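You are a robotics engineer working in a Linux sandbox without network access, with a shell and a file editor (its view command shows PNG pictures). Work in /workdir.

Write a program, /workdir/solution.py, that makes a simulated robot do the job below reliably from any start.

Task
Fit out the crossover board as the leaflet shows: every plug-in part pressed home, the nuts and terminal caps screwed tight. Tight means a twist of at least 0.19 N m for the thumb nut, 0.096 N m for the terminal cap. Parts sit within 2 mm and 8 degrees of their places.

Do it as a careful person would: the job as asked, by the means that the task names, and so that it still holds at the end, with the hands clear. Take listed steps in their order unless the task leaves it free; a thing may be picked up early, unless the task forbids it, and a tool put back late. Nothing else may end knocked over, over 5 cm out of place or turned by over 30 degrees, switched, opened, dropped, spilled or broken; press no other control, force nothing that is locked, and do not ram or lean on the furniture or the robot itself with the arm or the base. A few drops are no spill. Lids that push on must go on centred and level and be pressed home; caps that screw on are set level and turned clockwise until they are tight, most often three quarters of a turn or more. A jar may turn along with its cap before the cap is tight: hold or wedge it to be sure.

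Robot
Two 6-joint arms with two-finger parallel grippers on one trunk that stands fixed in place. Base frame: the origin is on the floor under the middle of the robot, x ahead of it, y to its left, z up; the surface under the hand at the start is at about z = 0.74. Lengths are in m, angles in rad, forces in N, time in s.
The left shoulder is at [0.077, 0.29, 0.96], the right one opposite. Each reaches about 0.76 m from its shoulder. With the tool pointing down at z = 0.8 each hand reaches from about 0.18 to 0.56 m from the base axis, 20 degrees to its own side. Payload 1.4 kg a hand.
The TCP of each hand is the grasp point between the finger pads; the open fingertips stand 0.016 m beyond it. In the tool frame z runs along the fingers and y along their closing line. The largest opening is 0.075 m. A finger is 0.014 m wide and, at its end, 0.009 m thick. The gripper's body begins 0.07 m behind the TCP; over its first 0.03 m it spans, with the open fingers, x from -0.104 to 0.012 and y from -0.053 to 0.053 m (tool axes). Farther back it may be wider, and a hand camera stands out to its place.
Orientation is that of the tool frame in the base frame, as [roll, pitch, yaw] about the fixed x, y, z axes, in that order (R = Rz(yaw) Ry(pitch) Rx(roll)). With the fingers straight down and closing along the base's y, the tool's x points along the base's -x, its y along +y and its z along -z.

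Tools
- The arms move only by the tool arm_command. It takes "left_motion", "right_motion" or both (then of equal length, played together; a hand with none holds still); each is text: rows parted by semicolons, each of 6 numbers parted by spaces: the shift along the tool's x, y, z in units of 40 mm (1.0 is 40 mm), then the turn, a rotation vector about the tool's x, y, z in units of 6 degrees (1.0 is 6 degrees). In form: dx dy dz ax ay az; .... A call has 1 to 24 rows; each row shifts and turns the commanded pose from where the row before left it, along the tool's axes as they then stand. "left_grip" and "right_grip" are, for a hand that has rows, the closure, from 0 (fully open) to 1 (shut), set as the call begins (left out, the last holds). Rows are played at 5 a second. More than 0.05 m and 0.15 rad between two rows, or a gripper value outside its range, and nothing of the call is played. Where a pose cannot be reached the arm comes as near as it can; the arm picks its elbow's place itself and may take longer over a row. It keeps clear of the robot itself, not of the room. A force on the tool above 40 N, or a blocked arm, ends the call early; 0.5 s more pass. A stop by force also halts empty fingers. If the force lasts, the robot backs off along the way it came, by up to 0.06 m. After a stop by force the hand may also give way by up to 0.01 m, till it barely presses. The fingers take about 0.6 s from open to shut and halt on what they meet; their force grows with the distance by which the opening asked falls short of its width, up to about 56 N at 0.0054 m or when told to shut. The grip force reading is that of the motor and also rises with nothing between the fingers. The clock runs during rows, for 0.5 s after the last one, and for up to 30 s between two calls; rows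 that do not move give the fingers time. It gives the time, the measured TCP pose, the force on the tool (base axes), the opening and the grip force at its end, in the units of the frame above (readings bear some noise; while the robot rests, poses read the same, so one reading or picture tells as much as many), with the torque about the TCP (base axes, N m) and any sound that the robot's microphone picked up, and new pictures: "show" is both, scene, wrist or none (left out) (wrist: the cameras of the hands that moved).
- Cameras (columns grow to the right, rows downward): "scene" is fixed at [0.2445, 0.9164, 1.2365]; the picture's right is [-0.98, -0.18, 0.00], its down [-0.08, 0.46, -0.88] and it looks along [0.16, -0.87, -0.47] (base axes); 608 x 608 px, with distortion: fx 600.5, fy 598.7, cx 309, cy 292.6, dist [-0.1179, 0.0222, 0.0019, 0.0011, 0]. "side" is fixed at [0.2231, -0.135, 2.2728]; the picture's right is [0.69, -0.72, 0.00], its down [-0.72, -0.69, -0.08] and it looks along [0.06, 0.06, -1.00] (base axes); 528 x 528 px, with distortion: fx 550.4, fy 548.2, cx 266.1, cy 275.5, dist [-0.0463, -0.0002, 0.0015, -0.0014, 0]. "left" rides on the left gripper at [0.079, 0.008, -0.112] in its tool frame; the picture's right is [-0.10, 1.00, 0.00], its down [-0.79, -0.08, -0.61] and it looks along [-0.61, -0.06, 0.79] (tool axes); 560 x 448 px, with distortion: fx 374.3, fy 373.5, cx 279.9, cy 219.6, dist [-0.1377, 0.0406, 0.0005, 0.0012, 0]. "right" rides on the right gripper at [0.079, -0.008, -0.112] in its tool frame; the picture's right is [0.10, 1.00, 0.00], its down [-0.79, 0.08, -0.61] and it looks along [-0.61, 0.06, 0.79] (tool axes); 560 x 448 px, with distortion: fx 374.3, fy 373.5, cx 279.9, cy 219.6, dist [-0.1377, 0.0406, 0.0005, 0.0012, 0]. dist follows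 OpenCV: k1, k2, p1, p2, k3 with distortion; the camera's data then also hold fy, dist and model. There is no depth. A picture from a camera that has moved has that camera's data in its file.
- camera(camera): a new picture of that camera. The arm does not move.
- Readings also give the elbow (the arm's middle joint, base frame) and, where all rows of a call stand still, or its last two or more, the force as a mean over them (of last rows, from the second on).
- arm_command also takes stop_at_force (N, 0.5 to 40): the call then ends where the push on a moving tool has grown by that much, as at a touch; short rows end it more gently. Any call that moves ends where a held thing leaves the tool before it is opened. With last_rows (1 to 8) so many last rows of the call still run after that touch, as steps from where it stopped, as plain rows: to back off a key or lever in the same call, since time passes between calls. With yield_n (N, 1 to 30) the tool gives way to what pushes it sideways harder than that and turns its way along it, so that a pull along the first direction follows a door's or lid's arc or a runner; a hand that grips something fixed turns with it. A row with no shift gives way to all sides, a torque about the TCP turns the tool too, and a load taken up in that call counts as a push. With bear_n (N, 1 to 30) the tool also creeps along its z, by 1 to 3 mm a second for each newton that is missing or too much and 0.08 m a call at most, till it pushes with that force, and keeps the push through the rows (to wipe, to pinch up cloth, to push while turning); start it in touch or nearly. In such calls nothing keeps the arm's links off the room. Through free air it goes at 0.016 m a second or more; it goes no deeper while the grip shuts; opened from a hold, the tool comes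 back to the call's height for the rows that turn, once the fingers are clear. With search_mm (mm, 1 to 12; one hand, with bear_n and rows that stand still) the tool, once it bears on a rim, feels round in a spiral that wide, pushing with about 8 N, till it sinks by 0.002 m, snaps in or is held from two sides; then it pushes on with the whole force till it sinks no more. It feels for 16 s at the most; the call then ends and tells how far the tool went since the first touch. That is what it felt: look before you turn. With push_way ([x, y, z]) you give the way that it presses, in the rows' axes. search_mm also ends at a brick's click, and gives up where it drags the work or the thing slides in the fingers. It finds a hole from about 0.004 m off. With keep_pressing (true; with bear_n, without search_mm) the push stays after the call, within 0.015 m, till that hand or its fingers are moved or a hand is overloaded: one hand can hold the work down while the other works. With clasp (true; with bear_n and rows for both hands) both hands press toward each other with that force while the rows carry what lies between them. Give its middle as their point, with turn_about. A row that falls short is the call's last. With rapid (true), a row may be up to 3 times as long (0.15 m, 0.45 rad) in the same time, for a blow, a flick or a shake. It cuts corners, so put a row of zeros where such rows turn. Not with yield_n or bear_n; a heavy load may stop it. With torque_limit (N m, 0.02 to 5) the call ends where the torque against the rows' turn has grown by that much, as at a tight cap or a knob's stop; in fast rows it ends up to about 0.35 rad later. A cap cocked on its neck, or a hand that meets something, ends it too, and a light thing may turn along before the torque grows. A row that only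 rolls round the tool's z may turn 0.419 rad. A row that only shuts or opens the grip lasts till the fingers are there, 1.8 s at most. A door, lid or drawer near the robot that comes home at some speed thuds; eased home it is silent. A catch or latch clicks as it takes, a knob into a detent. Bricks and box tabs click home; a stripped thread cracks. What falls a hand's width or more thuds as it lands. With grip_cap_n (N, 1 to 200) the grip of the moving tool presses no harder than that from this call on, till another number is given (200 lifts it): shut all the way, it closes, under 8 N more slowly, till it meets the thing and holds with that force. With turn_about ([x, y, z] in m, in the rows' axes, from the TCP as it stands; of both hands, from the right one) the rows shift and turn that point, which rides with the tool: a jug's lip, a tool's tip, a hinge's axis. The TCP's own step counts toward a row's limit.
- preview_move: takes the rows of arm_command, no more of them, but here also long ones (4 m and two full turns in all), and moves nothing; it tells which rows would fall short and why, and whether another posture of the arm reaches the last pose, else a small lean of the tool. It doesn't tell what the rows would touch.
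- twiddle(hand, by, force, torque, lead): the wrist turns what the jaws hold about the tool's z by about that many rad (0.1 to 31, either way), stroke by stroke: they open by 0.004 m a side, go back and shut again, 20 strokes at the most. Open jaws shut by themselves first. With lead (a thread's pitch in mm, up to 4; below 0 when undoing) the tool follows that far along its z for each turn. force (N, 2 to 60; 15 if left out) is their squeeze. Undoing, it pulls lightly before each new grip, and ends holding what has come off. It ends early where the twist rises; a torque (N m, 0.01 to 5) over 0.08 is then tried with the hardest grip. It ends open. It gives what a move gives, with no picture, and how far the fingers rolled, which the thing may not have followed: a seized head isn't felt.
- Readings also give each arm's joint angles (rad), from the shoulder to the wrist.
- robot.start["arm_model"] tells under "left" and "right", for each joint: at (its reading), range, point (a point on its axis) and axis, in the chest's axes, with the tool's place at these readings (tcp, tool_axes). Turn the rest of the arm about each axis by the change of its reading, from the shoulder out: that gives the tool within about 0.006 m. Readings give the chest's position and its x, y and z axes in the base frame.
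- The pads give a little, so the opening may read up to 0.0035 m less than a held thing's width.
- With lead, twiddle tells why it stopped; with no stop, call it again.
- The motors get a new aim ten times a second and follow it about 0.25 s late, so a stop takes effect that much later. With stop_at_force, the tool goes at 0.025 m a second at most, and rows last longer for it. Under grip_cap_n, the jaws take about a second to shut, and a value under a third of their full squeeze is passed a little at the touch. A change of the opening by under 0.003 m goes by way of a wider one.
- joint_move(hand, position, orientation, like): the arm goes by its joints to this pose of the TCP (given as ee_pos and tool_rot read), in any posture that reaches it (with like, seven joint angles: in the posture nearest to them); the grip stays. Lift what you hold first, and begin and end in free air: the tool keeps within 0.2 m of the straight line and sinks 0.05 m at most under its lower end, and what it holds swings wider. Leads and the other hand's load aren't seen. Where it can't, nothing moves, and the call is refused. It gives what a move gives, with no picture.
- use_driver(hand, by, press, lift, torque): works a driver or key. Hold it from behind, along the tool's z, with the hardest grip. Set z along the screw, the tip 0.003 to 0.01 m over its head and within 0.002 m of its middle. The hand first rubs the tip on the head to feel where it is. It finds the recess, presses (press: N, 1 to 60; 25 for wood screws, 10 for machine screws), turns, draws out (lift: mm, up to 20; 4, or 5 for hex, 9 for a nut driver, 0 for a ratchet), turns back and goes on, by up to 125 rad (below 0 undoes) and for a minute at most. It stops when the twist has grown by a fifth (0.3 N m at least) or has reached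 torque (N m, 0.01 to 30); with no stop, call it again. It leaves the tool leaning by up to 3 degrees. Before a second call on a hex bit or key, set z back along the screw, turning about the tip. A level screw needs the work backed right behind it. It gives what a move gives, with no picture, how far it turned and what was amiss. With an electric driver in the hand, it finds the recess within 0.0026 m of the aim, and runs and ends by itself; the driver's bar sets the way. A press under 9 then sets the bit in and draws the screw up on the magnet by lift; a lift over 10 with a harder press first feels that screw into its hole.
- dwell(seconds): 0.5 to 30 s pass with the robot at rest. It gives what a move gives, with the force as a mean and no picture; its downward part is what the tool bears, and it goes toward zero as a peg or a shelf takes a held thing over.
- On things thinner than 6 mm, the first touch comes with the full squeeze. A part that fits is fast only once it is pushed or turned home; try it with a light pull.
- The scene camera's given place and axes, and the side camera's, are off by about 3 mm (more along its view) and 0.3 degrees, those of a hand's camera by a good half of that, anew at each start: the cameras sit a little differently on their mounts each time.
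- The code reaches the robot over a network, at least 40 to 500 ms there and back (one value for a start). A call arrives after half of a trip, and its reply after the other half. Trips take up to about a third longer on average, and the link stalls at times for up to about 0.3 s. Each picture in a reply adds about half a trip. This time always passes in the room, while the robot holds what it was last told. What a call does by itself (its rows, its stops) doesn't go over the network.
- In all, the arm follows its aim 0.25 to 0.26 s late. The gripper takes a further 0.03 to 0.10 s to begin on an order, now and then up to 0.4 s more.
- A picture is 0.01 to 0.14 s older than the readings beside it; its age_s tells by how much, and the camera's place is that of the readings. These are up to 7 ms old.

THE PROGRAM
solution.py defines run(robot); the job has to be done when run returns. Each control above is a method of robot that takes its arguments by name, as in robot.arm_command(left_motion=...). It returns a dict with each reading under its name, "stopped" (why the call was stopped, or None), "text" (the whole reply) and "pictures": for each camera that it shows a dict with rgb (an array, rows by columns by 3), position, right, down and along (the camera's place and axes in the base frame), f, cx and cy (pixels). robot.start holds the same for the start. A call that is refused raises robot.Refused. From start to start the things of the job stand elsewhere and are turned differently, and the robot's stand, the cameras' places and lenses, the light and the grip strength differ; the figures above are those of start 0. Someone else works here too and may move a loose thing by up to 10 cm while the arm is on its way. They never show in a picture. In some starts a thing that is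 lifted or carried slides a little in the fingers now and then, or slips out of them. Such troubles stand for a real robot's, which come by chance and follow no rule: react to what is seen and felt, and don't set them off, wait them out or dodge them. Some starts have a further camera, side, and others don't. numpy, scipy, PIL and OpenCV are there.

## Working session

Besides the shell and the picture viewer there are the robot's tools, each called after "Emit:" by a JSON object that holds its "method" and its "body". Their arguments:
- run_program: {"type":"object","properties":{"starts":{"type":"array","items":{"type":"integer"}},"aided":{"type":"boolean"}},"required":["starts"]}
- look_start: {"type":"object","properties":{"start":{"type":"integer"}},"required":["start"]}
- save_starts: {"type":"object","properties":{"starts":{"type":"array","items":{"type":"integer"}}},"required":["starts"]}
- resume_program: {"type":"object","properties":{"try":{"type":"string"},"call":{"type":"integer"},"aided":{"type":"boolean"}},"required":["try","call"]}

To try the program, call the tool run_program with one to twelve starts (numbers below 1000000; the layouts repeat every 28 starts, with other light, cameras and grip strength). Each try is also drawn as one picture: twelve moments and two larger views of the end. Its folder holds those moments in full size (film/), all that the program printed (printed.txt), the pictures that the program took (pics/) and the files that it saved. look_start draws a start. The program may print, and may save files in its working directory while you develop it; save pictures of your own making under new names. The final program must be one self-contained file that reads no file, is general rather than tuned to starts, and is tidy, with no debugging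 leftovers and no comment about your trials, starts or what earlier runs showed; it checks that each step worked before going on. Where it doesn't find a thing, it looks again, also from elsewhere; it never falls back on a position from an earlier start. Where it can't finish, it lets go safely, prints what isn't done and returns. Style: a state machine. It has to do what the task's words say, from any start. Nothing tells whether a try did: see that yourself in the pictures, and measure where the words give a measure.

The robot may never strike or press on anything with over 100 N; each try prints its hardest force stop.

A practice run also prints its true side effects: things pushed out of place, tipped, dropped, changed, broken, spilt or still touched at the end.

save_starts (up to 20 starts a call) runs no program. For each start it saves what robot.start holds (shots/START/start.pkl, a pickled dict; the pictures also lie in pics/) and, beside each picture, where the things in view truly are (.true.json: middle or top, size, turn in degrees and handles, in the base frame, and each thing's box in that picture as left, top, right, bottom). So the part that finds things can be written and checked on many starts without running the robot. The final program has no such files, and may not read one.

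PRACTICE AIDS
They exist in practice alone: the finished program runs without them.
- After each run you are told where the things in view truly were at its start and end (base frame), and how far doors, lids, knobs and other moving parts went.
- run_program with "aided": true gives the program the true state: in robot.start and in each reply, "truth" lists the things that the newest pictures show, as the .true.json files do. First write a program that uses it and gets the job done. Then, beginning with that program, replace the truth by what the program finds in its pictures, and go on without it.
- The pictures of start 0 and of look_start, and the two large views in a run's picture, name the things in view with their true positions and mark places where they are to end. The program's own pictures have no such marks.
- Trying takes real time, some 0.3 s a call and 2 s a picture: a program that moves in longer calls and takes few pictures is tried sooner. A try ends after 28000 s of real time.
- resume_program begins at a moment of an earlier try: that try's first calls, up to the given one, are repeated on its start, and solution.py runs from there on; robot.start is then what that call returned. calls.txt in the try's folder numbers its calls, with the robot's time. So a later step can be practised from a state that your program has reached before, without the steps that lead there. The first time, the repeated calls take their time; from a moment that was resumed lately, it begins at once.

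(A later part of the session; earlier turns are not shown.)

```bash
cd /workdir; cat src/m_fit.py src/n_main.py
```

```text
from l_work import *


# ------------------------------------------------------------------- fitting

LIGHT_GRIP = 10


def chance_to_enter(kind, guesses, spots, blur):
    """The chance that a part goes in at each of the spots, if the right one is each of the guesses (x, y and turn)."""
    off = np.abs(guesses - spots[..., None, :])
    miss = np.hypot(off[..., 0] + off[..., 2] * kind.pitch / 2, off[..., 1])
    return 0.45 - 0.45 * np.tanh((miss - (1.1 if kind.pitch else 1.5 if kind.torque else 2.2)) / blur)


class Fitter(Handler):
    """Plugs parts in, sets them on their studs and screws them down."""

    @staticmethod
    def offset(arm, pose):
        """Where the part in the hand is from a pose: x, y and turn, and its height."""
        off = untwist(inv(pose) @ arm.pose @ arm.load.in_hand)
        return off[[0, 1, 5]], off[2]

    def touch_down(self, arm, pose, spot, top, bottom):
        """Lower the part at a spot near the pose, from the height top until it rests or reaches the height bottom."""
        part = arm.load
        heights = np.concatenate([[top] * 2, np.arange(top, bottom, -2.0), [bottom]])
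        path = arm.solve(pose @ shift([[*spot[:2], z] for z in heights]) @ turn(2, spot[2]) @ inv(part.in_hand))
        aims = arm.aims(np.vstack([pace({arm: np.array([arm.joints, path[0]])}, 0.4)[arm], path]))
        strain = arm.strain(path[-1], part.in_hand[:3, 3], [0, 0, -1.5])
        self.play({arm: np.vstack([aims, aims[-1] + np.outer([0.5, 1], strain)])}, hold=2)

    @property
    def has_snapped(self):
        return self.sounds.count('snap') > self.sounds.count('pop')

    def press_home(self, arm, pose):
        """Press a plug-in part that rests on its socket, and tell whether it has snapped in."""
        point, rest = arm.load.in_hand[:3, 3], self.offset(arm, pose)[1]
        for force in (17, 26):
            self.press(arm, point, [0, 0, -force])
            if self.has_snapped or self.offset(arm, pose)[1] > rest - 0.2 * force - 2:
                break
        self.press(arm, point, [0, 0, -1])
        return self.has_snapped

    def slip_over(self, arm, place, pose):
        """Let a coil slide down its stud, with a wiggle where it sticks; tell whether it has taken the stud."""
        (spot, height), wiggles = self.offset(arm, pose), [3 * EX, -3 * EX, 3 * EY, -3 * EY]
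        while height > 2.5:
            self.touch_down(arm, pose, spot, height, max(height - 10, -1))
            before, (spot, height) = height, self.offset(arm, pose)
            if height > before - 2:
                if height > place.lift - 8 or not wiggles:
                    break
                spot += wiggles.pop()
        return height < 14

    def find_way_in(self, arm, place, pose):
        """Set the part down at the likeliest spots, one after the other, until it goes into its socket or onto its stud."""
        kind, lift, self.sounds = place.kind, place.lift, []
        turn_doubt = (2.5 if kind.round else 1.2) * DEG * bool(kind.pitch)
        guesses = np.clip(self.random.standard_t(4, (1500, 3)), -4, 4) * [1.1, 1.1, turn_doubt]
        weights, bias, spot, highest = np.ones(len(guesses)), np.zeros(3), np.zeros(3), -np.inf
        for _ in range(10):
            self.touch_down(arm, pose, spot + bias, lift + 7, lift - (2 if kind.pitch else 6))
            landed, height = self.offset(arm, pose)
            chances, highest = chance_to_enter(kind, guesses, landed, 0.5), max(highest, height)
            worth = chances @ weights > 0.2 * np.max(chance_to_enter(kind, guesses, guesses[:200], 1.0) @ weights)
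            if not kind.pitch:
                if height < lift - 3 and (kind.torque or self.slip_over(arm, place, pose)):
                    return
            elif arm.adrift or height < highest - 3:
                break
            elif worth and self.press_home(arm, pose):
                return
            if worth or not kind.pitch:
                weights *= 1 - chances
            bias = np.clip(bias + 0.5 * (spot - landed), [-4, -4, -4 * DEG], [4, 4, 4 * DEG])
            spot = guesses[np.argmax(chance_to_enter(kind, guesses, guesses[:200], 1.0) @ weights)]
        raise Trouble(f'the {kind.name} does not go in')

    def put_in(self, arm, place):
        """Take the part in the hand to its place; a nut or cap is given its first turn."""
        part, kind, before = arm.load, place.kind, arm.load.in_hand
        (cost,), (pose,), (span,) = self.fitting(arm, place, Grasps(kind, inv(before)[None]))
        if not np.isfinite(cost):
            raise Trouble(f'the {kind.name} cannot be fitted from this grasp')
        reply = self.go_alone(arm, arm.solve(shift([0, 0, place.lift + 15]) @ pose @ inv(before)))
        support = self.check_hold(arm, self.look(arm, reply), (1.5, 0.4, 1.5))
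        moved = untwist(inv(before) @ part.in_hand)
        if support < 0.35 or norm(moved[:3]) > 4 or norm(moved[3:]) > 8 * DEG:
            raise Trouble(f'the {kind.name} has moved in the fingers')
        arm.clear_opening = arm.opening
        self.find_way_in(arm, place, pose)
        height = self.offset(arm, pose)[1] * bool(kind.torque)
        if kind.torque:
            self.swing(arm, shift([0, 0, height]) @ pose, inv(part.in_hand), 0, -span, push=2, speed=1, torque_limit=0.1)
        self.press(arm, part.in_hand[:3, 3], [0, 0, 0])
        self.let_go(arm)
        part.pose, part.place, part.rough = shift([0, 0, height]) @ pose, place, False
        return self.look(arm, self.withdraw(arm, show='wrist'))

    def swing(self, arm, pose, grasp, start, end, push=0.0, wait=0, speed=1.8, **options):
        """Turn the hand round a part at the pose, after wait rows for the fingers; returns the reply."""
        rows = pace({arm: arm.solve(pose @ turn(2, np.linspace(start, end, 20)) @ grasp)}, speed)[arm]
        aims = arm.aims(rows) + arm.strain(rows, inv(grasp)[:3, 3], [0, 0, -push])
        return self.play({arm: np.vstack([arm.aim] * wait + [aims])}, hold=1, rapid=speed > 1, **options)

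    @staticmethod
    def swung(arm, pose, grasp):
        """How far the hand has turned clockwise from the pose."""
        now = inv(pose) @ arm.pose @ inv(grasp)
        return (0.5 - np.arctan2(now[1, 0], now[0, 0])) % (2 * np.pi) - 0.5

    def screw_down(self, part):
        """Turn a nut or cap that sits on its stud, stroke by stroke, until it is tight."""
        place, kind = part.place, part.kind
        grasps, options = head_grasps(kind), []
        for arm in self.arms:
            costs, poses, spans = self.fitting(arm, place, grasps)
            best = np.argmin(costs + grasps.cost)
            options.append((costs[best] + grasps.cost[best], arm, grasps.poses[best], poses[best], spans[best]))
        cost, arm, grasp, seat, span = min(options, key=lambda option: option[0])
        if not np.isfinite(cost):
            raise Trouble(f'the {kind.name} is out of reach')
        height, wide = part.pose[2, 3] - seat[2, 3], kind.size[0] + 2 * MARGINS[0]
        pose = shift([0, 0, height]) @ seat
        self.look(arm, self.go_alone(arm, arm.solve(pose @ grasp @ shift([0, 0, -APPROACH])), wide))
        self.close_in(arm, pose @ grasp)
        arm.trim = np.eye(4)
        torque = 1.6 * kind.torque + 0.1
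        for stroke in range(int((height + 3) / kind.lead * 2 * np.pi / span) + 3):
            reply = self.swing(arm, pose, grasp, 0, -span, push=1.5 * (stroke == 0), wait=4,
                               grips={arm: 0}, grip_cap_n=LIGHT_GRIP, torque_limit=0.1)
            if arm.opening < kind.size[0] - 5:
                raise Trouble(f'the {kind.name} is not on its stud')
            if reply['stopped'] or height < -1:
                if self.wrench(arm, pose, grasp, span, torque):
                    part.pose = place.pose
                    return self.look(arm, self.withdraw(arm, show='wrist'))
                torque = max(0.9 * torque, 1.4 * kind.torque)
            angle = self.swung(arm, pose, grasp)
            height -= kind.lead * angle / (2 * np.pi)
            part.pose = pose = shift([0, 0, max(height, 0)]) @ seat
            self.swing(arm, pose, grasp, -angle, 0, wait=2, grips={arm: wide})
        raise Trouble(f'the {kind.name} does not get tight')

    def wrench(self, arm, pose, grasp, span, torque):
        """Twist slowly with the full grip for as long as the stroke lasts; tell whether the part stands up to the torque."""
        self.grip(arm, 0, grip_cap_n=FULL_GRIP, hold=2)
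        angle, stopped = self.swung(arm, pose, grasp), False
        for _ in range(8):
            if angle > span - 10 * DEG:
                break
            stops = self.swing(arm, pose, grasp, -angle, -min(angle + 40 * DEG, span), speed=0.25, torque_limit=torque)['stopped']
            before, angle = angle, self.swung(arm, pose, grasp)
            if stopped and stops and angle - before < 6 * DEG:
                return True
            stopped = bool(stops)
        return False
from m_fit import *
from collections import Counter
from enum import Enum, auto


# --------------------------------------------------------- the state machine

class State(Enum):
    FIND_BOARD = auto()
    CHOOSE = auto()
    LOCATE = auto()
    SEARCH = auto()
    PICK = auto()
    EXAMINE = auto()
    DECIDE = auto()
    SET_DOWN = auto()
    FIT = auto()
    TIGHTEN = auto()
    RECOVER = auto()
    REVIEW = auto()
    FINISH = auto()
    END = auto()


MOST_FAILURES = 12


class Job:
    """Fits out the board place by place. Each state is a method of the same name that returns the next state."""

    def __init__(self, robot):
        self.rig = Fitter(robot)
        self.done, self.failures = set(), Counter()
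        self.place = self.part = self.last_seen = None
        self.passes = self.reviews = 0

    def run(self):
        state = State.FIND_BOARD
        while state is not State.END:
            state = self.step(state)

    def step(self, state):
        try:
            return getattr(self, state.name.lower())()
        except Trouble as trouble:
            print(f'{state.name}: {trouble}')
            self.failures[self.place] += 1
            if self.part:
                self.part.failures += 1
            return State.RECOVER if self.failures[self.place] < MOST_FAILURES + 4 else State.FINISH

    def find_board(self):
        rig = self.rig
        views = rig.survey(BENCH, rig.find_board())
        rig.find_leaflet(views, 0)
        rig.take_stock(BENCH, views)
        return State.CHOOSE

    def choose(self):
        """Go on with the first open place in the leaflet's order; a nut needs its coil."""
        self.part = None
        for self.place in PLACES:
            below = [place for place in PLACES if (place.x, place.y) == (self.place.x, self.place.y) and place.z < self.place.z]
            if self.place not in self.done and self.failures[self.place] < MOST_FAILURES and self.done.issuperset(below):
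                return State.TIGHTEN if self.rig.filled(self.place) else State.LOCATE
        self.place = None
        return State.REVIEW

    def locate(self):
        rig, kind = self.rig, self.place.kind
        parts = [part for part in rig.loose() if part.kind is kind or (kind in LOOKALIKES and part.kind in LOOKALIKES and not part.sure)]
        if not parts:
            return State.SEARCH
        self.part = part = min(parts, key=lambda part: (part.kind is not kind, part.failures, -part.score))
        if not rig.inspect(part):
            rig.parts.remove(part)
            rig.mistaken.append((part.kind, part.pose[:3, 3]))
            self.last_seen = part.pose[:3, 3]
            return State.SEARCH
        if part.kind is not kind:
            part.sure = True
            return State.LOCATE
        off = (part.pose - self.place.pose)[:3, 3]
        if norm(off[:2]) > 2 or part.pose[2, 2] < 0.99 or off[2] > (self.place.lift - 2 if kind.torque else 2):
            return State.PICK
        part.place, part.rough = self.place, False
        if not kind.torque:
            self.done.add(self.place)
        return State.CHOOSE

    def search(self):
        """Look around where a part was last seen, or else over the whole bench."""
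        rig, area = self.rig, BENCH
        if self.last_seen is None:
            rig.mistaken.clear()
        else:
            area = np.clip(self.last_seen[:2] + [[-140], [140]], *BENCH)
        self.failures[self.place] += 1 if self.last_seen is not None else 2
        self.last_seen = None
        rig.take_stock(area, rig.survey(area))
        return State.CHOOSE

    def pick(self):
        """Take the part up; if it cannot be reached, move the nearest one away."""
        rig, self.passes = self.rig, 0
        way = rig.best_way(self.part, self.place)
        start = way[0] if way else rig.best_shift(self.part)
        if start is None:
            middle = self.part.pose[:3, 3]
            others = [part for part in rig.loose() if part is not self.part and norm(part.pose[:3, 3] - middle) < 90]
            self.part = min(others, key=lambda part: norm(part.pose[:3, 3] - middle) + 30 * part.failures, default=None)
            start = self.part and rig.inspect(self.part) and rig.best_shift(self.part)
        if not start:
            raise Trouble(f'the {self.place.kind.name} cannot be reached')
        support = rig.pick_up(start[0], self.part, start[1])
        if not way:
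            return State.SET_DOWN
        return State.EXAMINE if support < 0.45 or (self.part.kind.pitch and not self.part.pins_known) else State.DECIDE

    def examine(self):
        self.rig.examine(self.rig.holder)
        return State.DECIDE

    def decide(self):
        """Fit the part from the present grasp if that will do; else pass it to the other hand, or lay it aside."""
        rig, arm, part = self.rig, self.rig.holder, self.part
        most = max(4 - self.passes, 0) if part.kind.pitch or not part.upright else 0
        way = rig.plan_way(self.place, {arm: Grasps(part.kind, inv(part.in_hand)[None])}, min(most, 3))[0]
        if way is None:
            return State.SET_DOWN
        if len(way) == 1:
            return State.FIT
        self.passes += 1
        rig.hand_over(arm, way[1][1])
        return State.DECIDE

    def set_down(self):
        self.failures[self.place] += 1
        self.rig.lay_aside(self.rig.holder, self.place)
        return State.CHOOSE

    def fit(self):
        self.check(self.rig.put_in(self.rig.holder, self.place))
        if not self.place.kind.torque:
            self.done.add(self.place)
        return State.CHOOSE

    def tighten(self):
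        self.part = part = self.rig.filled(self.place)
        if self.failures[self.place]:
            self.check(*self.rig.look_closely(part.pose[:3, 3], 2))
        self.check(self.rig.screw_down(part))
        self.done.add(self.place)
        return State.CHOOSE

    def check(self, *views):
        if not self.rig.confirm(self.part, views):
            self.reopen(self.part)
            raise Trouble(f'the {self.part.kind.name} does not sit as it should')

    def recover(self):
        """Get the hands clear, and find out what they still hold."""
        rig = self.rig
        rig.call('dwell', seconds=0.6)
        for arm in rig.arms:
            if arm.has_lost_load:
                rig.parts.remove(arm.load)
                arm.load, self.last_seen = None, arm.pose[:3, 3]
        for arm in rig.arms:
            if arm.clear_opening is not None:
                rig.withdraw(arm)
        if rig.leaflet is None or not rig.parts and not self.place:
            return State.FIND_BOARD
        if not rig.holder:
            return State.CHOOSE if self.last_seen is None else State.SEARCH
        return State.SET_DOWN if self.part.kind is not self.place.kind or self.part.failures % 4 == 0 else State.EXAMINE

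    def review(self):
        """Look the board over, and give each place that is still open another chance."""
        rig, self.reviews = self.rig, self.reviews + 1
        if self.reviews > 2:
            return State.FINISH
        for y in (100, 0, -100):
            views = rig.look_closely(np.array([0, y, 15]), 2)
            for part in [part for part in rig.parts if part.place in self.done and abs(np.clip(part.place.y, -100, 100) - y) <= 50]:
                if not rig.confirm(part, views):
                    print(f'REVIEW: the {part.kind.name} is not in its place')
                    self.reopen(part)
        self.failures.clear()
        return State.FINISH if self.done.issuperset(PLACES) else State.CHOOSE

    def reopen(self, part):
        self.done.discard(part.place)
        part.place, part.rough = None, True

    def finish(self):
        rig = self.rig
        try:
            rig.travel({arm: PARKED[arm.side] for arm in rig.arms})
        except Trouble as trouble:
            print(f'The arms could not be parked: {trouble}')
        for place in PLACES:
            if place not in self.done:
                print(f'Not done: the {place.kind.name} at x = {place.x} mm, y = {place.y} mm on the board')
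        return State.END


def run(robot):
    Job(robot).run()
```

```bash
cd /workdir; cat src/h_rig.py src/i_move.py
```

```text
from g_space import *
import re


# ----------------------------------------------------------------- the arms

STICTION = np.array([3.0, 7.0, 5.0, 4.0, 4.5, 4.5]) * 1e-3
STIFFNESS = np.array([80, 80, 80, 10, 10, 10.0])
ROW_UNITS = np.repeat([40, 6 * DEG], 3)
ROW_SHIFT, ROW_TURN = 42.0, 0.135


class Trouble(Exception):
    """A step did not work out."""


class Arm:
    """One arm: its readings, the aim that its motors hold, and what it carries.

    Adrift means that the controller has changed the aim by itself, so that it is only roughly known."""

    def __init__(self, side, calibration, reply):
        self.side, self.calibration = side, calibration
        self.joints = self.aim = inverse(inv(ARM_BASE[side]) @ read_pose(reply, side))
        self.heading = self.sense = np.zeros(6)
        self.trim = np.eye(4)
        self.load = self.clear_opening = None
        self.adrift = False
        self.read(reply)

    def read(self, reply):
        joints = inverse(inv(ARM_BASE[self.side]) @ read_pose(reply, self.side))
        self.sense = np.clip(self.sense + self.heading * np.abs(joints - self.joints) / 0.003, -1, 1)
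        self.joints, self.readings = joints, list(reply[self.side + '_joint angles'])
        self.opening = 1000 * reply[self.side + '_grip_width']
        self.squeeze = reply[self.side + '_grasp_force']
        self.force = np.array(reply.get(self.side + '_mean force', reply[self.side + '_wrist_force']), float)

    def aim_through(self, aims):
        """The rows of arm_command that take the motors through these aims."""
        aims = np.vstack([self.aim, aims])
        for step in np.diff(aims, axis=0):
            self.heading = np.where(np.abs(step) > 0.0005, np.sign(step), self.heading)
        self.aim = aims[-1]
        poses = forward(aims)
        rows = untwist(inv(poses[:-1]) @ poses[1:]) / ROW_UNITS
        return ';'.join(' '.join(f'{value:.6f}' for value in row) for row in rows)

    @property
    def pose(self):
        return self.calibration.tool(self.side, self.joints, self.sense) @ self.trim

    @property
    def has_lost_load(self):
        return bool(self.load) and self.opening < 4

    @property
    def mount(self):
        return self.calibration.arms[self.side]['mount']

    @property
    def hand(self):
        return Hand(self.pose, self.opening)

    def solve(self, pose):
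        return self.calibration.joints(self.side, pose @ inv(self.trim))

    def tool(self, joints):
        return self.calibration.tool(self.side, joints)

    @property
    def foot(self):
        return self.calibration.arms[self.side]['foot']

    def posture(self, joints):
        """The angles that the joints truly have at these readings."""
        return inverse(inv(self.foot) @ self.tool(joints))

    def leeway(self, joints):
        """How far the joints keep from the ends of their ranges, both as read and truly."""
        return np.minimum(joint_room(joints), joint_room(self.posture(joints)) + 0.02)

    def links(self, joints):
        return place_balls(self.foot, link_balls(self.posture(joints)))

    def balls(self, joints, opening=None):
        """The whole arm, with what it carries, as balls."""
        hand = hand_balls(self.opening if opening is None else opening)
        if self.load:
            hand = np.vstack([hand, place_balls(self.load.in_hand, part_balls(self.load.kind))])
        return np.concatenate([self.links(joints), place_balls(self.tool(joints), hand)], -2)

    def can_take(self, joints, room=0.05):
        """Whether the joints are in range, with the hand clear of its own arm."""
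        fine = joint_room(joints) > room
        fine[fine] = self.leeway(joints[fine]) > room
        links = link_balls(joints[fine])
        fine[fine] = ((ball_gaps(place_balls(forward(joints[fine]), BODY_BALLS[[0, 2, -1]]), links[:, :6]) > 5)
                      & (links[:, 6, 0] * np.cos(joints[fine][:, 0]) + links[:, 6, 1] * np.sin(joints[fine][:, 0]) > 90))
        return fine

    def strain(self, joints, point, force, torque=(0, 0, 0)):
        """How far beyond the joints the motors have to aim for a force (N) at a point of the tool, and a torque (N m)."""
        poses = self.tool(joints[..., None, :] + 1e-4 * np.vstack([np.zeros(6), np.eye(6)])) @ shift(point)
        moves = untwist(inv(poses[..., :1, :, :]) @ poses[..., 1:, :, :]) / 1e-4
        axes = np.swapaxes(poses[..., 0, :3, :3], -1, -2)
        wrench = np.concatenate([axes @ np.multiply(force, 1e-3)[..., None], axes @ np.asarray(torque, float)[..., None]], -2)
        return (moves @ wrench)[..., 0] / STIFFNESS

    def sag(self, joints):
        """How far beyond the joints the motors have to aim to bear what the hand holds."""
        if not (self.load and self.load.kind.weight):
            return 0 * joints
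        return self.strain(joints, self.load.in_hand[:3, 3], self.load.kind.weight * EZ)

    @property
    def slack(self):
        """By how much friction, or a touch, keeps the joints from the aim."""
        return self.aim - self.joints - self.sag(self.joints)

    def aims(self, path):
        """Aims that draw the joints along the path in spite of their friction and their load."""
        slack, aims = np.clip(self.slack, -2 * STICTION, 2 * STICTION), []
        for joints, step in zip(path, np.diff(np.vstack([self.joints, path]), axis=0)):
            slack = np.clip(slack + 1.5 * step, np.minimum(slack, -STICTION), np.maximum(slack, STICTION))
            aims.append(joints + slack)
        return np.array(aims) + self.sag(path)


def pace(paths, speed=1.0):
    """Dense joint paths of any lengths as rows of one length that start and end gently."""
    fine = np.linspace(0, 1, 100)

    def at(path, shares):
        return np.stack([np.interp(shares, np.linspace(0, 1, len(path)), column) for column in path.T], -1)

    effort = 1e-6
    for path in paths.values():
        poses = forward(at(path, fine))
        steps = untwist(inv(poses[:-1]) @ poses[1:])
        effort = np.maximum(effort, np.maximum(norm(steps[:, :3]) / ROW_SHIFT, norm(steps[:, 3:]) / ROW_TURN))
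    spent = np.concatenate([[0], np.cumsum(effort)])
    count = int(spent[-1] / speed * 1.1 + 1.7)
    weights = np.minimum(1, 0.5 * np.minimum(np.arange(count) + 1.2, count - np.arange(count)))
    shares = np.interp(np.cumsum(weights) / weights.sum() * spent[-1], spent, fine)
    return {key: at(path, shares) for key, path in paths.items()}


class Rig:
    """Both arms, moved and read in the board frame."""

    def __init__(self, robot):
        self.robot = robot
        self.calibration = Calibration()
        self.sounds = []
        self.arms = [Arm(side, self.calibration, robot.start) for side in SIDES]

    def other(self, arm):
        return self.arms[1 - self.arms.index(arm)]

    def call(self, tool, **arguments):
        reply = getattr(self.robot, tool)(**arguments)
        for arm in self.arms:
            arm.read(reply)
        self.sounds += re.findall(r'\w+', ' '.join(re.findall('heard:(.*)', reply['text'])))
        return reply

    def play(self, aims, grips=None, hold=0, show='none', **options):
        """Send the motors through the aims; grips are openings in mm. Only a torque limit may end the move early."""
        aims = {arm: np.vstack([rows] + [rows[-1:]] * hold) for arm, rows in aims.items()}
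        count = len(next(iter(aims.values())))
        for first in range(0, count, 24):
            arguments = {arm.side + '_grip': float(np.clip(1 - opening / OPEN, 0, 1)) for arm, opening in (grips or {}).items()}
            before = {arm: arm.aim for arm in aims}
            for arm, rows in aims.items():
                arguments[arm.side + '_motion'] = arm.aim_through(rows[first:first + 24])
            try:
                reply = self.call('arm_command', show=show if first + 24 >= count else 'none', **arguments, **options)
            except self.robot.Refused as refusal:
                for arm in aims:
                    arm.aim = before[arm]
                raise Trouble(f'a move was refused: {refusal}')
            for arm in aims:
                arm.adrift |= bool(reply['stopped']) or f'{arm.side} hand out of reach' in reply['text']
            if reply['stopped']:
                for arm in aims:
                    arm.aim = arm.joints.copy()
                if not ('torque_limit' in options and any(why in reply['stopped'] for why in ('torque grew', 'left the tool'))):
                    raise Trouble('a move was ' + reply['stopped'])
                break
        if any(arm.has_lost_load for arm in self.arms):
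            raise Trouble('the part has slipped out of the fingers')
        return reply

    def anchor(self, arm):
        """Give an arm that is adrift, and in free air, a known aim again."""
        if arm.adrift:
            aim = arm.joints + arm.sag(arm.joints)
            pose = ARM_BASE[arm.side] @ forward(aim)
            try:
                self.call('joint_move', hand=arm.side, position=(pose[:3, 3] / 1000).tolist(), like=arm.readings,
                          orientation=Rotation.from_matrix(pose[:3, :3]).as_euler('xyz').tolist())
                arm.aim, arm.adrift = aim, False
            except self.robot.Refused:
                arm.aim = aim + np.clip(arm.slack, -2 * STICTION, 2 * STICTION)

    def follow(self, paths, speed=1.0, **options):
        """Move the arms together along joint paths."""
        rows = pace({arm: np.vstack([arm.joints, path]) for arm, path in paths.items()}, speed)
        return self.play({arm: arm.aims(path) for arm, path in rows.items()}, **options)

    def press(self, arm, point, force, torque=(0, 0, 0), rows=3, **options):
        """Stay put, and build up a force at a point of the tool, and a torque."""
        goal = arm.joints + arm.strain(arm.joints, point, force, torque)
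        return self.play({arm: np.linspace(arm.aim, goal, rows + 1)[1:]}, hold=2, **options)

    def line(self, arm, pose):
        path = arm.solve(between(arm.pose, pose, 8))
        if arm.leeway(path).min() < -0.02:
            raise Trouble('a pose is out of reach')
        return path

    def slide(self, arm, pose, speed=0.3, **options):
        """Move the tool on a straight line."""
        return self.follow({arm: self.line(arm, pose)}, speed, **options)

    def settle(self, arm, pose):
        """Nudge the fingertips, by a few mm at a time, to where the tool pose puts them; returns the miss that is left."""
        for allowed in (1, 1, 1.5, 3, np.inf):
            miss = apply(pose, FINGER_TIP * EZ) - apply(arm.pose, FINGER_TIP * EZ)
            if norm(miss) < allowed:
                return miss
            step = arm.solve(shift(0.8 * miss / max(norm(miss) / 4, 1)) @ arm.pose) - arm.solve(arm.pose)
            against = np.clip(arm.slack, -STICTION, STICTION) * (arm.slack * step < 0)
            self.play({arm: (arm.aim + step - against)[None]}, hold=1)

    def grip(self, arm, opening, **options):
        return self.play({arm: arm.aim[None]}, {arm: opening}, **options)

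    def view(self, arm, picture):
        view = View(picture, arm.pose @ arm.mount)
        view.free = hand_mask(view, arm.mount, arm.opening + 2 * bool(arm.load))
        view.cover(np.vstack([arm.links(arm.joints)[:6], self.other(arm).balls(self.other(arm).joints)]))
        view.hands = [each.hand for each in self.arms]
        return view

    def learn(self, arm, view, solids):
        """Look for the board in a fresh view; where it shows, improve the calibration and the view's pose."""
        calibration, side = self.calibration, arm.side
        if view.sees(view.project(PRINT_LINES[:, 2])).sum() < 14:
            return False
        found = track_board(view, solids, np.clip(2 * calibration.doubt(side, arm.joints), 1.5, 8))
        if found is None:
            return False
        pose, information = found[:2]
        calibration.add(side, arm.joints, arm.sense, pose, information)
        calibration.fit(1)
        expected = calibration.camera(side, arm.joints, arm.sense) @ PIVOT
        gain = np.linalg.solve(information + np.linalg.inv(3 * calibration.MISFIT), information)
        view.pose = expected @ twist(gain @ untwist(inv(expected) @ pose @ PIVOT)) @ inv(PIVOT)
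        arm.trim = inv(calibration.tool(side, arm.joints, arm.sense)) @ view.pose @ inv(arm.mount)
        view.hands = [each.hand for each in self.arms]
        return True
from h_rig import *
from itertools import islice


# ------------------------------------------------------- moving about the bench

PARKED = {side: inverse(inv(ARM_BASE[side]) @ downward([310, 445 * sign, 1000], 0.3 * sign, 0.25))
          for side, sign in zip(SIDES, (1, -1))}
TRAVEL_GAP = 14.0


class NoWay(Trouble):
    """The arms cannot get to where they are wanted."""


class Part:
    """A part, with its pose on the bench or in a hand.

    The score tells how well pictures bear the pose out; rough means that only its whereabouts are known."""

    def __init__(self, kind, pose, score=0.0, rough=False):
        self.kind, self.pose, self.score, self.rough = kind, pose, score, rough
        self.sure = self.pins_known = False
        self.in_hand = self.place = None
        self.failures = 0

    @property
    def upright(self):
        return self.pose[2, 2] > 0.9

    @property
    def solids(self):
        kind = self.kind
        if self.rough:
            return [Solid(shift(self.pose[:3, 3]), [norm(kind.half[1:]) + 3] * 2 + [kind.half.max() + 5], True)]
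        body = Solid(self.pose, kind.half, kind.round)
        if not kind.pitch or self.place:
            return [body]
        pins = self.pose @ shift([0, 0, -kind.half[2] - PIN_LENGTH / 2])
        return [body, Solid(pins, [1, kind.pitch / 2 + 1, PIN_LENGTH / 2])]


class Mover(Rig):
    """The rig, with what it knows of the things around it."""

    def __init__(self, robot):
        super().__init__(robot)
        self.parts = []
        self.backdrop = [BACK_OF_BENCH]
        self.random = np.random.default_rng(0)

    def things(self, skip=None):
        """What stands on the board and the table."""
        return FITTINGS + [solid for part in self.parts if part is not skip and part.in_hand is None for solid in part.solids]

    def obstacles(self, skip=None):
        beam = Solid(self.calibration.arms['base'] @ BEAM.pose, BEAM.half)
        return [TABLE_TOP, beam] + self.backdrop + BOARD + RAILS + self.things(skip)

    def room(self, arm, joints, opening=None, skip=None):
        """How far the arm keeps from the obstacles at each set of joint angles."""
        return gaps(arm.balls(joints, opening)[..., 1:, :], self.obstacles(skip))

    @staticmethod
    def room_between(a, a_joints, b, b_joints):
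        """How far two arms keep from each other."""
        a_balls, b_balls, links = a.balls(a_joints), b.balls(b_joints), len(LINK_BALLS) + 2
        return np.min([hand_gaps(a_balls, b.tool(b_joints), b.opening), hand_gaps(b_balls, a.tool(a_joints), a.opening),
                       ball_gaps(a_balls[..., :links, :], b_balls[..., :links, :]) - 10], 0)

    def backed(self, arm, joints, back):
        return np.clip(self.calibration.joints(arm.side, arm.tool(joints) @ shift([0, 0, -back])), JOINT_LOW, JOINT_HIGH)

    def raised(self, arm, joints, height):
        lifted = self.calibration.joints(arm.side, shift([0, 0, height]) @ arm.tool(joints))
        return lifted if arm.leeway(lifted) > 0.02 else np.clip(joints + np.array([0, -1.5, 1, 0, 0, 0]) * height / 400,
                                                                JOINT_LOW + 0.03, JOINT_HIGH - 0.03)

    def routes(self, arm, goal, opening=None):
        """Joint paths to the goal that keep clear of the obstacles, the plainest first."""
        start = arm.joints
        leave, arrive = self.backed(arm, start, 60), self.backed(arm, goal, 60)
        detours = [[], [arrive], [leave], [leave, arrive]]
        for height in (50, 110):
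            up, over = self.raised(arm, start, height), self.raised(arm, goal, height)
            detours += [[self.raised(arm, (start + goal) / 2, height)], [up], [over], [up, over]]
        detours += [[leave, PARKED[arm.side], arrive], [up, PARKED[arm.side], over]]
        detours += [[up, (up + over) / 2 + self.random.normal(0, 0.4, 6), over] for _ in range(25)]
        for detour in detours:
            path = interpolate([start] + detour + [goal])
            if arm.can_take(path[2:-2], -0.03).all():
                room = self.room(arm, path, opening)
                if keeps_clear(room, TRAVEL_GAP):
                    yield path

    def travel(self, goals, grips=None, **options):
        """Take one arm or both to joint angles; an arm without a goal makes way if it has to."""
        grips = grips or {}
        goals = {arm: goals.get(arm, arm.joints) for arm in self.arms} | goals
        moving = [arm for arm in self.arms if goals[arm] is not arm.joints]
        openings = {arm: max(arm.opening, grips.get(arm, 0)) for arm in self.arms}
        paths = {arm: next(self.routes(arm, goals[arm], openings[arm]), None) for arm in moving}
        if any(path is None for path in paths.values()):
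            raise NoWay('there is no clear way')
        if not self.pass_each_other(paths):
            idle = self.other(moving[0]) if len(moving) == 1 else None
            aside = {idle: next(self.routes(idle, PARKED[idle.side]), idle.joints[None])} if idle else {}
            if not (idle and self.pass_each_other(paths | aside)):
                return self.travel_in_turn({arm: goals[arm] for arm in moving}, grips, **options)
            paths |= aside
        return self.run_paths(paths, grips, **options)

    def run_paths(self, paths, grips=None, **options):
        for arm in paths:
            self.anchor(arm)
            arm.trim = np.eye(4)
        reply = self.follow(paths, grips={arm: grips[arm] for arm in grips or {} if arm in paths}, hold=1, **options)
        for arm, path in paths.items():
            miss = norm((forward(arm.joints) - forward(path[-1]))[:3, 3])
            arm.adrift |= miss > 10
            if miss > 20:
                raise Trouble('an arm has been held up on its way')
        return reply

    def pass_each_other(self, paths):
        rows = pace({arm: paths.get(arm, np.array([arm.joints] * 2)) for arm in self.arms}, 0.6)
        a, b = (np.vstack([arm.joints, rows[arm]]) for arm in self.arms)
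        return keeps_clear(self.room_between(self.arms[0], a, self.arms[1], b), 20)

    def travel_in_turn(self, goals, grips, **options):
        """Park whichever arm is in the way, then move one arm after the other."""
        waiting, reply = list(goals), None
        unparked = [arm for arm in self.arms[::-1] if arm not in goals] + waiting[::-1]
        while waiting:
            moves = [(arm, goals[arm], waiting) for arm in waiting] + [(arm, PARKED[arm.side], unparked) for arm in unparked]
            for arm, goal, queue in moves:
                others = [each for each in waiting if each is not arm]
                blocked = self.room_between(arm, goal, self.other(arm), self.other(arm).joints) < 2
                if blocked or (queue is unparked and arm in goals and arm not in waiting):
                    continue
                routes = islice(self.routes(arm, goal, max(arm.opening, grips.get(arm, 0))), 14)
                path = next((path for path in routes if self.pass_each_other({arm: path})), None)
                if path is not None:
                    last = queue is waiting and not others
                    reply = self.run_paths({arm: path}, grips, **(options if last else {}))
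                    queue.remove(arm)
                    break
            else:
                raise NoWay("the arms are in each other's way")
        return reply

    def picture(self, camera, reply=None):
        """The camera's picture in the reply, or else a new one."""
        return (reply or {}).get('pictures', {}).get(camera) or self.robot.camera(camera=camera)['pictures'][camera]

    def look(self, arm, reply=None):
        view = self.view(arm, self.picture(arm.side, reply))
        carried = [Solid(each.pose @ each.load.in_hand, each.load.kind.half + 2, each.load.kind.round)
                   for each in self.arms if each.load]
        self.learn(arm, view, self.things() + carried + [self.other(arm).hand] * self.are_close())
        return view

    def are_close(self):
        return bool(norm(self.arms[0].pose[:3, 3] - self.arms[1].pose[:3, 3]) < 330)

    def viewpoints(self, arm, target, distances=(180, 240), elevations=(55, 88), apart_from=(), aims=(2, 19), count=1):
        """Joint angles at which the hand's camera has the target ahead of its fingers, the nearest first."""
        draw = lambda low, high: self.random.uniform(low, high, 3000)
        bearing = turn(2, draw(-np.pi, np.pi)) @ turn(1, (90 + draw(*elevations)) * DEG)
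        cameras = (shift(target) @ bearing @ shift(-draw(*distances)[:, None] * EZ) @ turn(2, draw(-np.pi, np.pi))
                   @ turn(0, -draw(*aims) * DEG))
        joints = self.calibration.joints(arm.side, cameras @ inv(arm.mount))
        cost = norm((joints - arm.joints) * [2, 2, 1.5, 1, 1, 0.7]) + 0.004 * norm(cameras[:, :3, 3] - target)
        cost += 2 * np.maximum(0.6 + (cameras @ inv(arm.mount))[:, 2, 2], 0)
        for view in apart_from:
            cost += 6 * np.maximum(0.55 - norm(unit(view.eye - target) + bearing[:, :3, 2]), 0)
        order = np.flatnonzero(arm.can_take(joints, 0.06 if self.calibration.sightings[arm.side] else 0.3))
        order, found = order[np.argsort(cost[order])], []
        for batch in (order[:8], order[8:80]):
            if len(batch) and len(found) < count:
                found += list(joints[batch[self.room(arm, joints[batch], None if arm.load else OPEN) > 20]])
        return found[:count]

    def look_from(self, arm, joints):
        return self.look(arm, self.go_alone(arm, joints, None if arm.load else OPEN))

    def go_alone(self, arm, joints, opening=None):
        """Take an arm to joint angles and a picture from there, with the other arm out of the way."""
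        idle = self.other(arm)
        goals = {arm: joints} | ({idle: PARKED[idle.side]} if np.abs(idle.joints - PARKED[idle.side]).max() > 0.1 else {})
        return self.travel(goals, {arm: opening} if opening else {}, show='wrist' if len(goals) == 1 else 'none')


def keeps_clear(room, gap):
    """Whether a path keeps the gap, or near its ends at least no less than the ends themselves."""
    steps = np.arange(len(room))
    return bool(np.all(room >= np.minimum(gap, np.minimum(room[0] + steps, room[-1] + steps[::-1]) - 1.5)))
```

```bash
cd /workdir; cat src/e_hand.py src/g_space.py src/b_model.py; cat dev/ed.py dev/only.py dev/harness.py
```

```text
from d_calib import *


# ----------------------------------------------------------------- the hand
# Tool frame, with a finger's y counted outwards from its pad. A finger looks like a wedge whose web sweeps back,
# and needs the room of a stack of blocks.

OPEN = 75.0
FINGER_Z = np.array([-68, -52, -40, -20, -12, 0, 8, 14, 16.0])
FINGER_BACK = np.array([-100, -90, -59, -38, -30.5, -19.5, -12, -7, -6])
FINGER_INNER = np.array([4.5, 4.5, 3.6, 1.7, 1.2, 0.45, 0.1, 0.4, 0.9])
FINGER_OUTER = np.array([25, 24.8, 19.9, 11.5, 8.2, 5.5, 4.6, 3, 1.7])
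FINGER_FRONT, FINGER_TIP = 6.0, 16.0
HAND_BODY = [block((-104, 9), (-45, 45), (-98, -61)), block((-76, -12), (-32, 32), (-200, -98), True)]
HAND_CAMERA = block((0, 104), (-24, 24), (-142, -100))
FINGER_BLOCKS = [block((-7, 7), (0, 9), (-14, 16)), block((-29.5, 7), (0.3, 9), (-14, 3.5)), block((-7, 7), (0, 12), (-14, -11.3)),
                 block((-54, 7), (1.3, 18), (-34, -14)), block((-97, 7), (3, 25), (-62, -34)),
                 Solid(shift([-8.6, 2.5, 6.2]) @ turn(1, 42 * DEG), [3.8, 2.5, 7.5])]
FINGER_POINTS = np.array([(x, y, z) for xs, ys, z in [
    ((-7, 0, 7), (0, 9), 16), ((-7, 7), (0, 9), 10), ((-11.5,), (0, 4.5), 8.5), ((7, -14, -22, -29.5), (0.3, 9), 3.5), ((7, -29.5), (0.3, 9), -4),
    ((7, -7), (12,), -11.3), ((7, -5, -17, -29), (18,), -14), ((7,), (0,), -14), ((-41, -54), (1.3, 9.5, 18), -14),
    ((7, -54), (1.3, 18), -24), ((7, -20, -47), (25,), -34), ((-68, -82, -97), (3, 14, 25), -34), ((7, -97), (3, 25), -50)]
    for x in xs for y in ys], float)
BODY_BALLS = np.array([(x, y, -80, 21) for x in (-88, -60, -32, -6) for y in (-32, 0, 32)]
                      + [(-44, 0, -122, 34), (25, 0, -122, 12), (52, 0, -122, 14), (79, 0, -124, 23)], float)


def hand_balls(opening):
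    """The hand as balls: rows of x, y, z and radius."""
    finger = np.c_[FINGER_POINTS + [0, opening / 2, 0], np.zeros(len(FINGER_POINTS))]
    return np.vstack([finger, finger * [1, -1, 1, 1], BODY_BALLS])


def wedge_distance(points, opening):
    x, z, out = points[..., 0], points[..., 2], np.abs(points[..., 1]) - opening / 2
    return np.max([x - FINGER_FRONT, 0.7 * (np.interp(z, FINGER_Z, FINGER_BACK) - x), z - FINGER_TIP, FINGER_Z[0] - z,
                   -out, 0.93 * (out - np.interp(z, FINGER_Z, FINGER_OUTER))], 0)


def hand_distance(points, opening):
    folded = np.stack([points[..., 0], np.abs(points[..., 1]) - opening / 2, points[..., 2]], -1)
    return np.min([solid.distance(folded) for solid in FINGER_BLOCKS]
                  + [solid.distance(points) for solid in HAND_BODY + [HAND_CAMERA]], 0)


class Hand:
    """A hand at some pose, as a thing that hides others."""

    def __init__(self, pose, opening):
        self.pose, self.opening = pose, opening

    def hides(self, eye, points, margin=0.0):
        back = inv(self.pose)
        eye, points = apply(back, eye), apply(back, points)
        steps = np.cumsum(np.geomspace(1, 6, 45))
        along = np.minimum(steps, norm(eye - points)[..., None] - 30)
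        way = points[..., None, :] + unit(eye - points)[..., None, :] * along[..., None]
        hidden = np.any(wedge_distance(way, self.opening + 2) < margin + 0.6, -1)
        return hidden | np.any([solid.hides(eye, points, margin) for solid in HAND_BODY], 0)


def hand_mask(view, mount, opening):
    """Which pixels of a hand's camera look past that hand."""
    rings = [[(x, opening / 2 + y, z) for x in (FINGER_FRONT, back) for y in (0, outer)]
             for z, back, outer in zip(FINGER_Z, FINGER_BACK, FINGER_OUTER)]
    pieces = [np.array(a + b) * [1, sign, 1] for a, b in zip(rings, rings[1:]) for sign in (1, -1)]
    pieces += [np.array([(x, y + step, z) for x in (7, -60) for step in (0, 15) for z in (-62, -95)], float)
               for y in range(-45, 45, 15)]
    covered = np.zeros(view.rgb.shape[:2], np.uint8)
    for piece in pieces:
        uv = view.pixels(apply(inv(mount), piece))
        cv2.fillConvexPoly(covered, cv2.convexHull(uv[uv[:, 0] > -900].round().astype(np.int32)), 1)
    return 1 - cv2.dilate(covered, cv2.getStructuringElement(cv2.MORPH_ELLIPSE, (9, 9)))


def hand_outline(side, opening):
    """Strokes along the open hand's outline, as its own camera sees it."""
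    strokes = []
    for sign in (1, -1):
        outer = np.c_[np.full(len(FINGER_Z), FINGER_FRONT), sign * (opening / 2 + FINGER_OUTER), FINGER_Z]
        inner = np.c_[FINGER_BACK, sign * (opening / 2 + FINGER_INNER), FINGER_Z]
        strokes += [stroke(line[k], line[k + 1], 8)[1:-1] for line, first in ((outer, 1), (inner, 3))
                    for k in range(first, 7)]
        strokes.append(stroke(*[[FINGER_FRONT, sign * (opening / 2 + y), 15.9] for y in (0.9, 1.7)]))
    mirror = [1, 1 if side == 'left' else -1, 1]
    ledges = [((6, 8, -63.05), (6, 14, -63.05)), ((6, 15, -63.05), (6, 21, -63.05)), ((3, -4, -72.1), (3, -16, -72.1))]
    return np.array(strokes + [stroke(a, b) * mirror for a, b in ledges])
from f_paint import *


# --------------------------------------------------------------- free space

TABLE_TOP = block((TABLE_FRONT - 5, 900), (-1500, 1500), (TABLE - 40, TABLE))
BEAM = block((-200, 170), (-445, 445), (790, 860))
BACK_OF_BENCH = block((330, 700), (-900, 900), (TABLE, 110))
LINK_BALLS = [(0, 0.5, 42), (0, 1, 48), (1, 0.25, 40), (1, 0.5, 36), (1, 0.75, 36), (1, 1, 44), (2, 1, 40)]


def place_balls(pose, balls):
    centres = apply(pose, balls[..., :3])
    return np.concatenate([centres, np.broadcast_to(balls[..., 3:], centres.shape[:-1] + (1,))], -1)


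def link_balls(joints):
    """An arm up to its wrist as balls, from the arm's base."""
    points = arm_points(joints)
    centres = [points[..., k, :] * (1 - share) + points[..., k + 1, :] * share for k, share, _ in LINK_BALLS]
    outward = -(turn(2, joints[..., 0]) @ turn(1, joints[..., 1:4].sum(-1)))[..., :3, 0]
    centres += [points[..., 3, :] + 72 * outward, 0.7 * points[..., 2, :] + 0.3 * points[..., 3, :] + 55 * outward]
    radii = np.array([ball[2] for ball in LINK_BALLS] + [44, 36])
    centres = np.stack(centres, -2)
    return np.concatenate([centres, np.broadcast_to(radii[:, None], centres.shape[:-1] + (1,))], -1)


def part_balls(kind):
    """Points on the corners, edges and pins of a part."""
    points = body_edges(kind)[0][:, -1]
    if kind.pitch:
        points = np.vstack([points, [[0, y, -kind.half[2] - PIN_LENGTH] for y in (kind.pitch / 2, -kind.pitch / 2)]])
    return np.c_[points, np.ones(len(points))]


def gaps(balls, solids, reach=30.0):
    """The smallest distance of each set of balls from the solids, as far as reach."""
    flat = balls.reshape(-1, 4)
    best = np.full(len(flat), reach)
    low, high = (flat[:, :3] - flat[:, 3:] - reach).T.copy(), (flat[:, :3] + flat[:, 3:] + reach).T.copy()
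    lowest, highest = low.min(1, initial=np.inf), high.max(1, initial=-np.inf)
    for solid in solids:
        bottom, top = solid.centre - solid.extent, solid.centre + solid.extent
        if np.all(lowest < top) and np.all(highest > bottom):
            near = np.flatnonzero((low[2] < top[2]) & (low[1] < top[1]) & (high[1] > bottom[1])
                                  & (low[0] < top[0]) & (high[0] > bottom[0]))
            best[near] = np.minimum(best[near], solid.distance(flat[near, :3]) - flat[near, 3])
    return best.reshape(balls.shape[:-1]).min(-1, initial=reach)


def ball_gaps(a, b):
    return (norm(a[..., :, None, :3] - b[..., None, :, :3]) - a[..., :, None, 3] - b[..., None, :, 3]).min((-1, -2))


def hand_gaps(balls, pose, opening):
    """The smallest distance of each set of balls from a hand."""
    return (hand_distance(apply(inv(pose), balls[..., :3]), opening) - balls[..., 3]).min(-1)


def interpolate(waypoints, step=0.07):
    """Joint angles in small steps along straight lines between the waypoints."""
    path = [waypoints[0][None]]
    for a, b in zip(waypoints, waypoints[1:]):
        path.append(np.linspace(a, b, int(np.max(np.abs(b - a) * [1.5, 1.5, 1.2, 0.8, 0.6, 0.4]) / step) + 2)[1:])
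    return np.vstack(path)


def between(a, b, count):
    """Poses on the straight way from a to b, without a."""
    return a @ twist(np.linspace(0, 1, count + 1)[1:, None] * untwist(inv(a) @ b))
from a_geom import *
from dataclasses import dataclass


# ------------------------------------------------------------------ the kit
# Board frame: origin in the middle of the printed face, x towards the coils, y towards the rails.

TABLE = -16.0
TABLE_FRONT = -150.0
SOCKET_TOP = 9.0
PIN_LENGTH = 8.0


@dataclass(frozen=True)
class Kind:
    """A sort of part. Its frame lies in the middle of the body: z up when fitted, y along the pins' row."""
    name: str
    size: tuple
    colour: str
    pitch: float = 0.0
    round: bool = False
    torque: float = 0.0
    lead: float = 0.0
    hub: float = 0.0
    weight: float = 0.0

    @property
    def half(self):
        return np.array(self.size) / 2

    @property
    def bevel(self):
        return 0.9 if self.pitch or self.torque else 0.3

    @property
    def flank(self):
        """From which height to which the part has its full width."""
        return self.hub - self.half[2], self.half[2]


LARGE_COIL = Kind('large coil', (56, 56, 26), 'black', round=True, weight=2.1)
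MEDIUM_COIL = Kind('medium coil', (44, 44, 22), 'white', round=True, weight=1.3)
SMALL_COIL = Kind('small coil', (34, 34, 18), 'green', round=True, weight=0.7)
NUT = Kind('thumb nut', (26, 26, 13), 'brass', round=True, torque=0.19, lead=0.8, hub=4)
RED_CAP = Kind('red terminal cap', (21, 21, 19), 'red', round=True, torque=0.096, lead=1.1)
BLACK_CAP = Kind('black terminal cap', (21, 21, 19), 'black', round=True, torque=0.096, lead=1.1)
FILM = Kind('film capacitor', (16, 31, 25), 'red', 22.5)
BOX = Kind('box capacitor', (13, 26, 20), 'yellow', 15)
CAN = Kind('can capacitor', (22, 22, 32), 'blue', 10, round=True)
LINK = Kind('link plug', (12, 16, 22), 'purple', 8)
CEMENT = Kind('cement resistor', (12, 26, 26), 'white', 18)
POWER = Kind('power resistor', (12, 20, 30), 'green', 12.5)
FUSE = Kind('tweeter fuse', (10, 29, 20), 'orange', 20)
LOAD = Kind('load plug', (18, 36, 22), 'grey', 26)

# The can's bottom, its shoulders and its lid: radius, height, and the slopes of the normals on both sides of the edge.
CAN_RINGS = [(9.6, -16, -90, -45), (11, -14.6, -45, 0), (11, 14.6, 0, 45), (8.5, 16.1, 90, 90)]


@dataclass(frozen=True)
class Place:
    """Where a part belongs: on a seat at (x, y, z), with the top of its stud or socket at mouth."""
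    kind: Kind
    x: float
    y: float
    z: float = SOCKET_TOP
    mouth: float = SOCKET_TOP

    @property
    def pose(self):
        return shift([self.x, self.y, self.z + self.kind.half[2]])

    @property
    def lift(self):
        """How far above its seat the part rests when it misses its stud or socket."""
        return self.mouth - self.z + PIN_LENGTH * bool(self.kind.pitch)


LEAFLET_STEPS = [
    [Place(LARGE_COIL, 55, 105, 0, 36), Place(MEDIUM_COIL, 55, 20, 0, 32), Place(SMALL_COIL, 55, -55, 0, 28)],
    [Place(NUT, 55, 105, 26, 36), Place(NUT, 55, 20, 22, 32), Place(NUT, 55, -55, 18, 28),
     Place(RED_CAP, 62, -124, 12, 21), Place(BLACK_CAP, 4, -124, 12, 21)],
    [Place(FILM, -10, 115), Place(FILM, -10, 15)],
    [Place(BOX, -10, 65), Place(CAN, -10, -35), Place(LINK, -10, -78)],
    [Place(CEMENT, -62, 115), Place(POWER, -62, 65), Place(CEMENT, -62, 15)],
    [Place(FUSE, -62, -40), Place(LOAD, -62, -105)],
]
PLACES = [place for step in LEAFLET_STEPS for place in step]
KINDS = list(dict.fromkeys(place.kind for place in PLACES))
SOCKETS = [place for place in PLACES if place.kind.pitch]
RAIL_X, RAIL_Y, RAIL_WIDTH = (40.0, -50.0), (185.0, 435.0), 32.0


class Solid:
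    """A box, or a cylinder about its z axis."""

    def __init__(self, pose, half, round=False):
        self.pose, self.half, self.round = pose, np.array(half, float), round
        self.centre, self.extent = pose[:3, 3], np.abs(pose[:3, :3]) @ self.half

    def distance(self, points):
        p = np.abs((points - self.pose[:3, 3]) @ self.pose[:3, :3])
        if self.round:
            d = np.stack([np.hypot(p[..., 0], p[..., 1]) - self.half[0], p[..., 2] - self.half[2]], -1)
        else:
            d = p - self.half
        return norm(np.maximum(d, 0)) + np.minimum(d.max(-1), 0)

    def hides(self, eye, points, margin=0.0):
        """Whether the lines of sight from the eye to the points pass through the solid."""
        start = (eye - self.pose[:3, 3]) @ self.pose[:3, :3]
        way = (points - eye) @ self.pose[:3, :3] + 1e-9
        half = self.half + margin
        a, b = (-half - start) / way, (half - start) / way
        near, far = np.minimum(a, b).max(-1), np.maximum(a, b).min(-1)
        if self.round:
            square = np.sum(way[..., :2] ** 2, -1)
            middle = -(way[..., :2] @ start[:2]) / square
            spread = middle ** 2 - (start[:2] @ start[:2] - half[0] ** 2) / square
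            root = np.sqrt(np.maximum(spread, 0))
            near, far = np.maximum(near, middle - root), np.minimum(far, middle + root)
        return (near < far) & (near < 1) & (far > 0)


def block(x, y, z, round=False):
    low, high = np.transpose([x, y, z]).astype(float)
    return Solid(shift((low + high) / 2), (high - low) / 2, round)


def post(x, y, radius, top):
    return block((x - radius, x + radius), (y - radius, y + radius), (0, top), True)


BOARD = [block((-103, 103), (-158, 158), (TABLE, -4)), block((-95, 95), (-150, 150), (TABLE, 0))]
RAILS = [block((x - RAIL_WIDTH / 2, x + RAIL_WIDTH / 2), RAIL_Y, (TABLE, 0)) for x in RAIL_X]
FITTINGS = ([block((s.x - 5, s.x + 5), (s.y - s.kind.pitch / 2 - 4, s.y + s.kind.pitch / 2 + 4), (0, SOCKET_TOP))
             for s in SOCKETS]
            + [post(p.x, p.y, 2.5, p.mouth) for p in PLACES if p.kind.torque]
            + [post(p.x, p.y, 11, p.z) for p in PLACES if p.kind in (RED_CAP, BLACK_CAP)])
def sub(f,a,b,n=1):
    f='/workdir/'+(f if '/' in f else 'src/'+f)
    s=open(f).read(); assert s.count(a)==n,(f,a,s.count(a))
    open(f,'w').write(s.replace(a,b))
def between(f,a,b,new):
    f='/workdir/'+(f if '/' in f else 'src/'+f)
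    s=open(f).read(); i=s.index(a); j=s.index(b,i+1) if b else len(s)
    open(f,'w').write(s[:i]+new+s[j:])
_init = Job.__init__
def _only(j, robot):
    _init(j, robot)
    j.done |= {p for k, p in enumerate(PLACES) if p.kind is not CAN}
Job.__init__ = _only
Job.review = lambda j: State.FINISH
import pickle
import time
import traceback
import sys
import numpy as np
np.set_printoptions(precision=2, suppress=True, linewidth=200)
LOGF = [None]


def log(*a):
    if LOGF[0] is None:
        LOGF[0] = open('log.txt', 'w')
    LOGF[0].write(' '.join(map(str, a)) + '\n'); LOGF[0].flush()


class Recorder:
    """Passes calls on to the robot and records them (pictures lie in pics/)."""

    def __init__(self, robot):
        self._robot = robot
        self.start = robot.start
        self.Refused = robot.Refused
        self.count = 0
        self.last = robot.start
        self._file = open('calls.pkl', 'wb')
        self._save('start', {}, robot.start)

    def _save(self, name, args, reply):
        if isinstance(reply, dict):
            reply = dict(reply)
            reply['pictures'] = {k: {a: b for a, b in p.items() if a != 'rgb'} for k, p in reply.get('pictures', {}).items()}
        pickle.dump((name, args, reply), self._file)
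        self._file.flush()

    def __getattr__(self, name):
        def call(**args):
            try:
                reply = getattr(self._robot, name)(**args)
            except self._robot.Refused as e:
                self._save(name, args, 'REFUSED ' + str(e))
                log('REFUSED', name, e)
                raise
            self.count += 1
            for side, picture in reply.get('pictures', {}).items(): picture['seq'] = (self.count, side)
            self.last = reply
            self._save(name, args, reply)
            return reply
        return call
```

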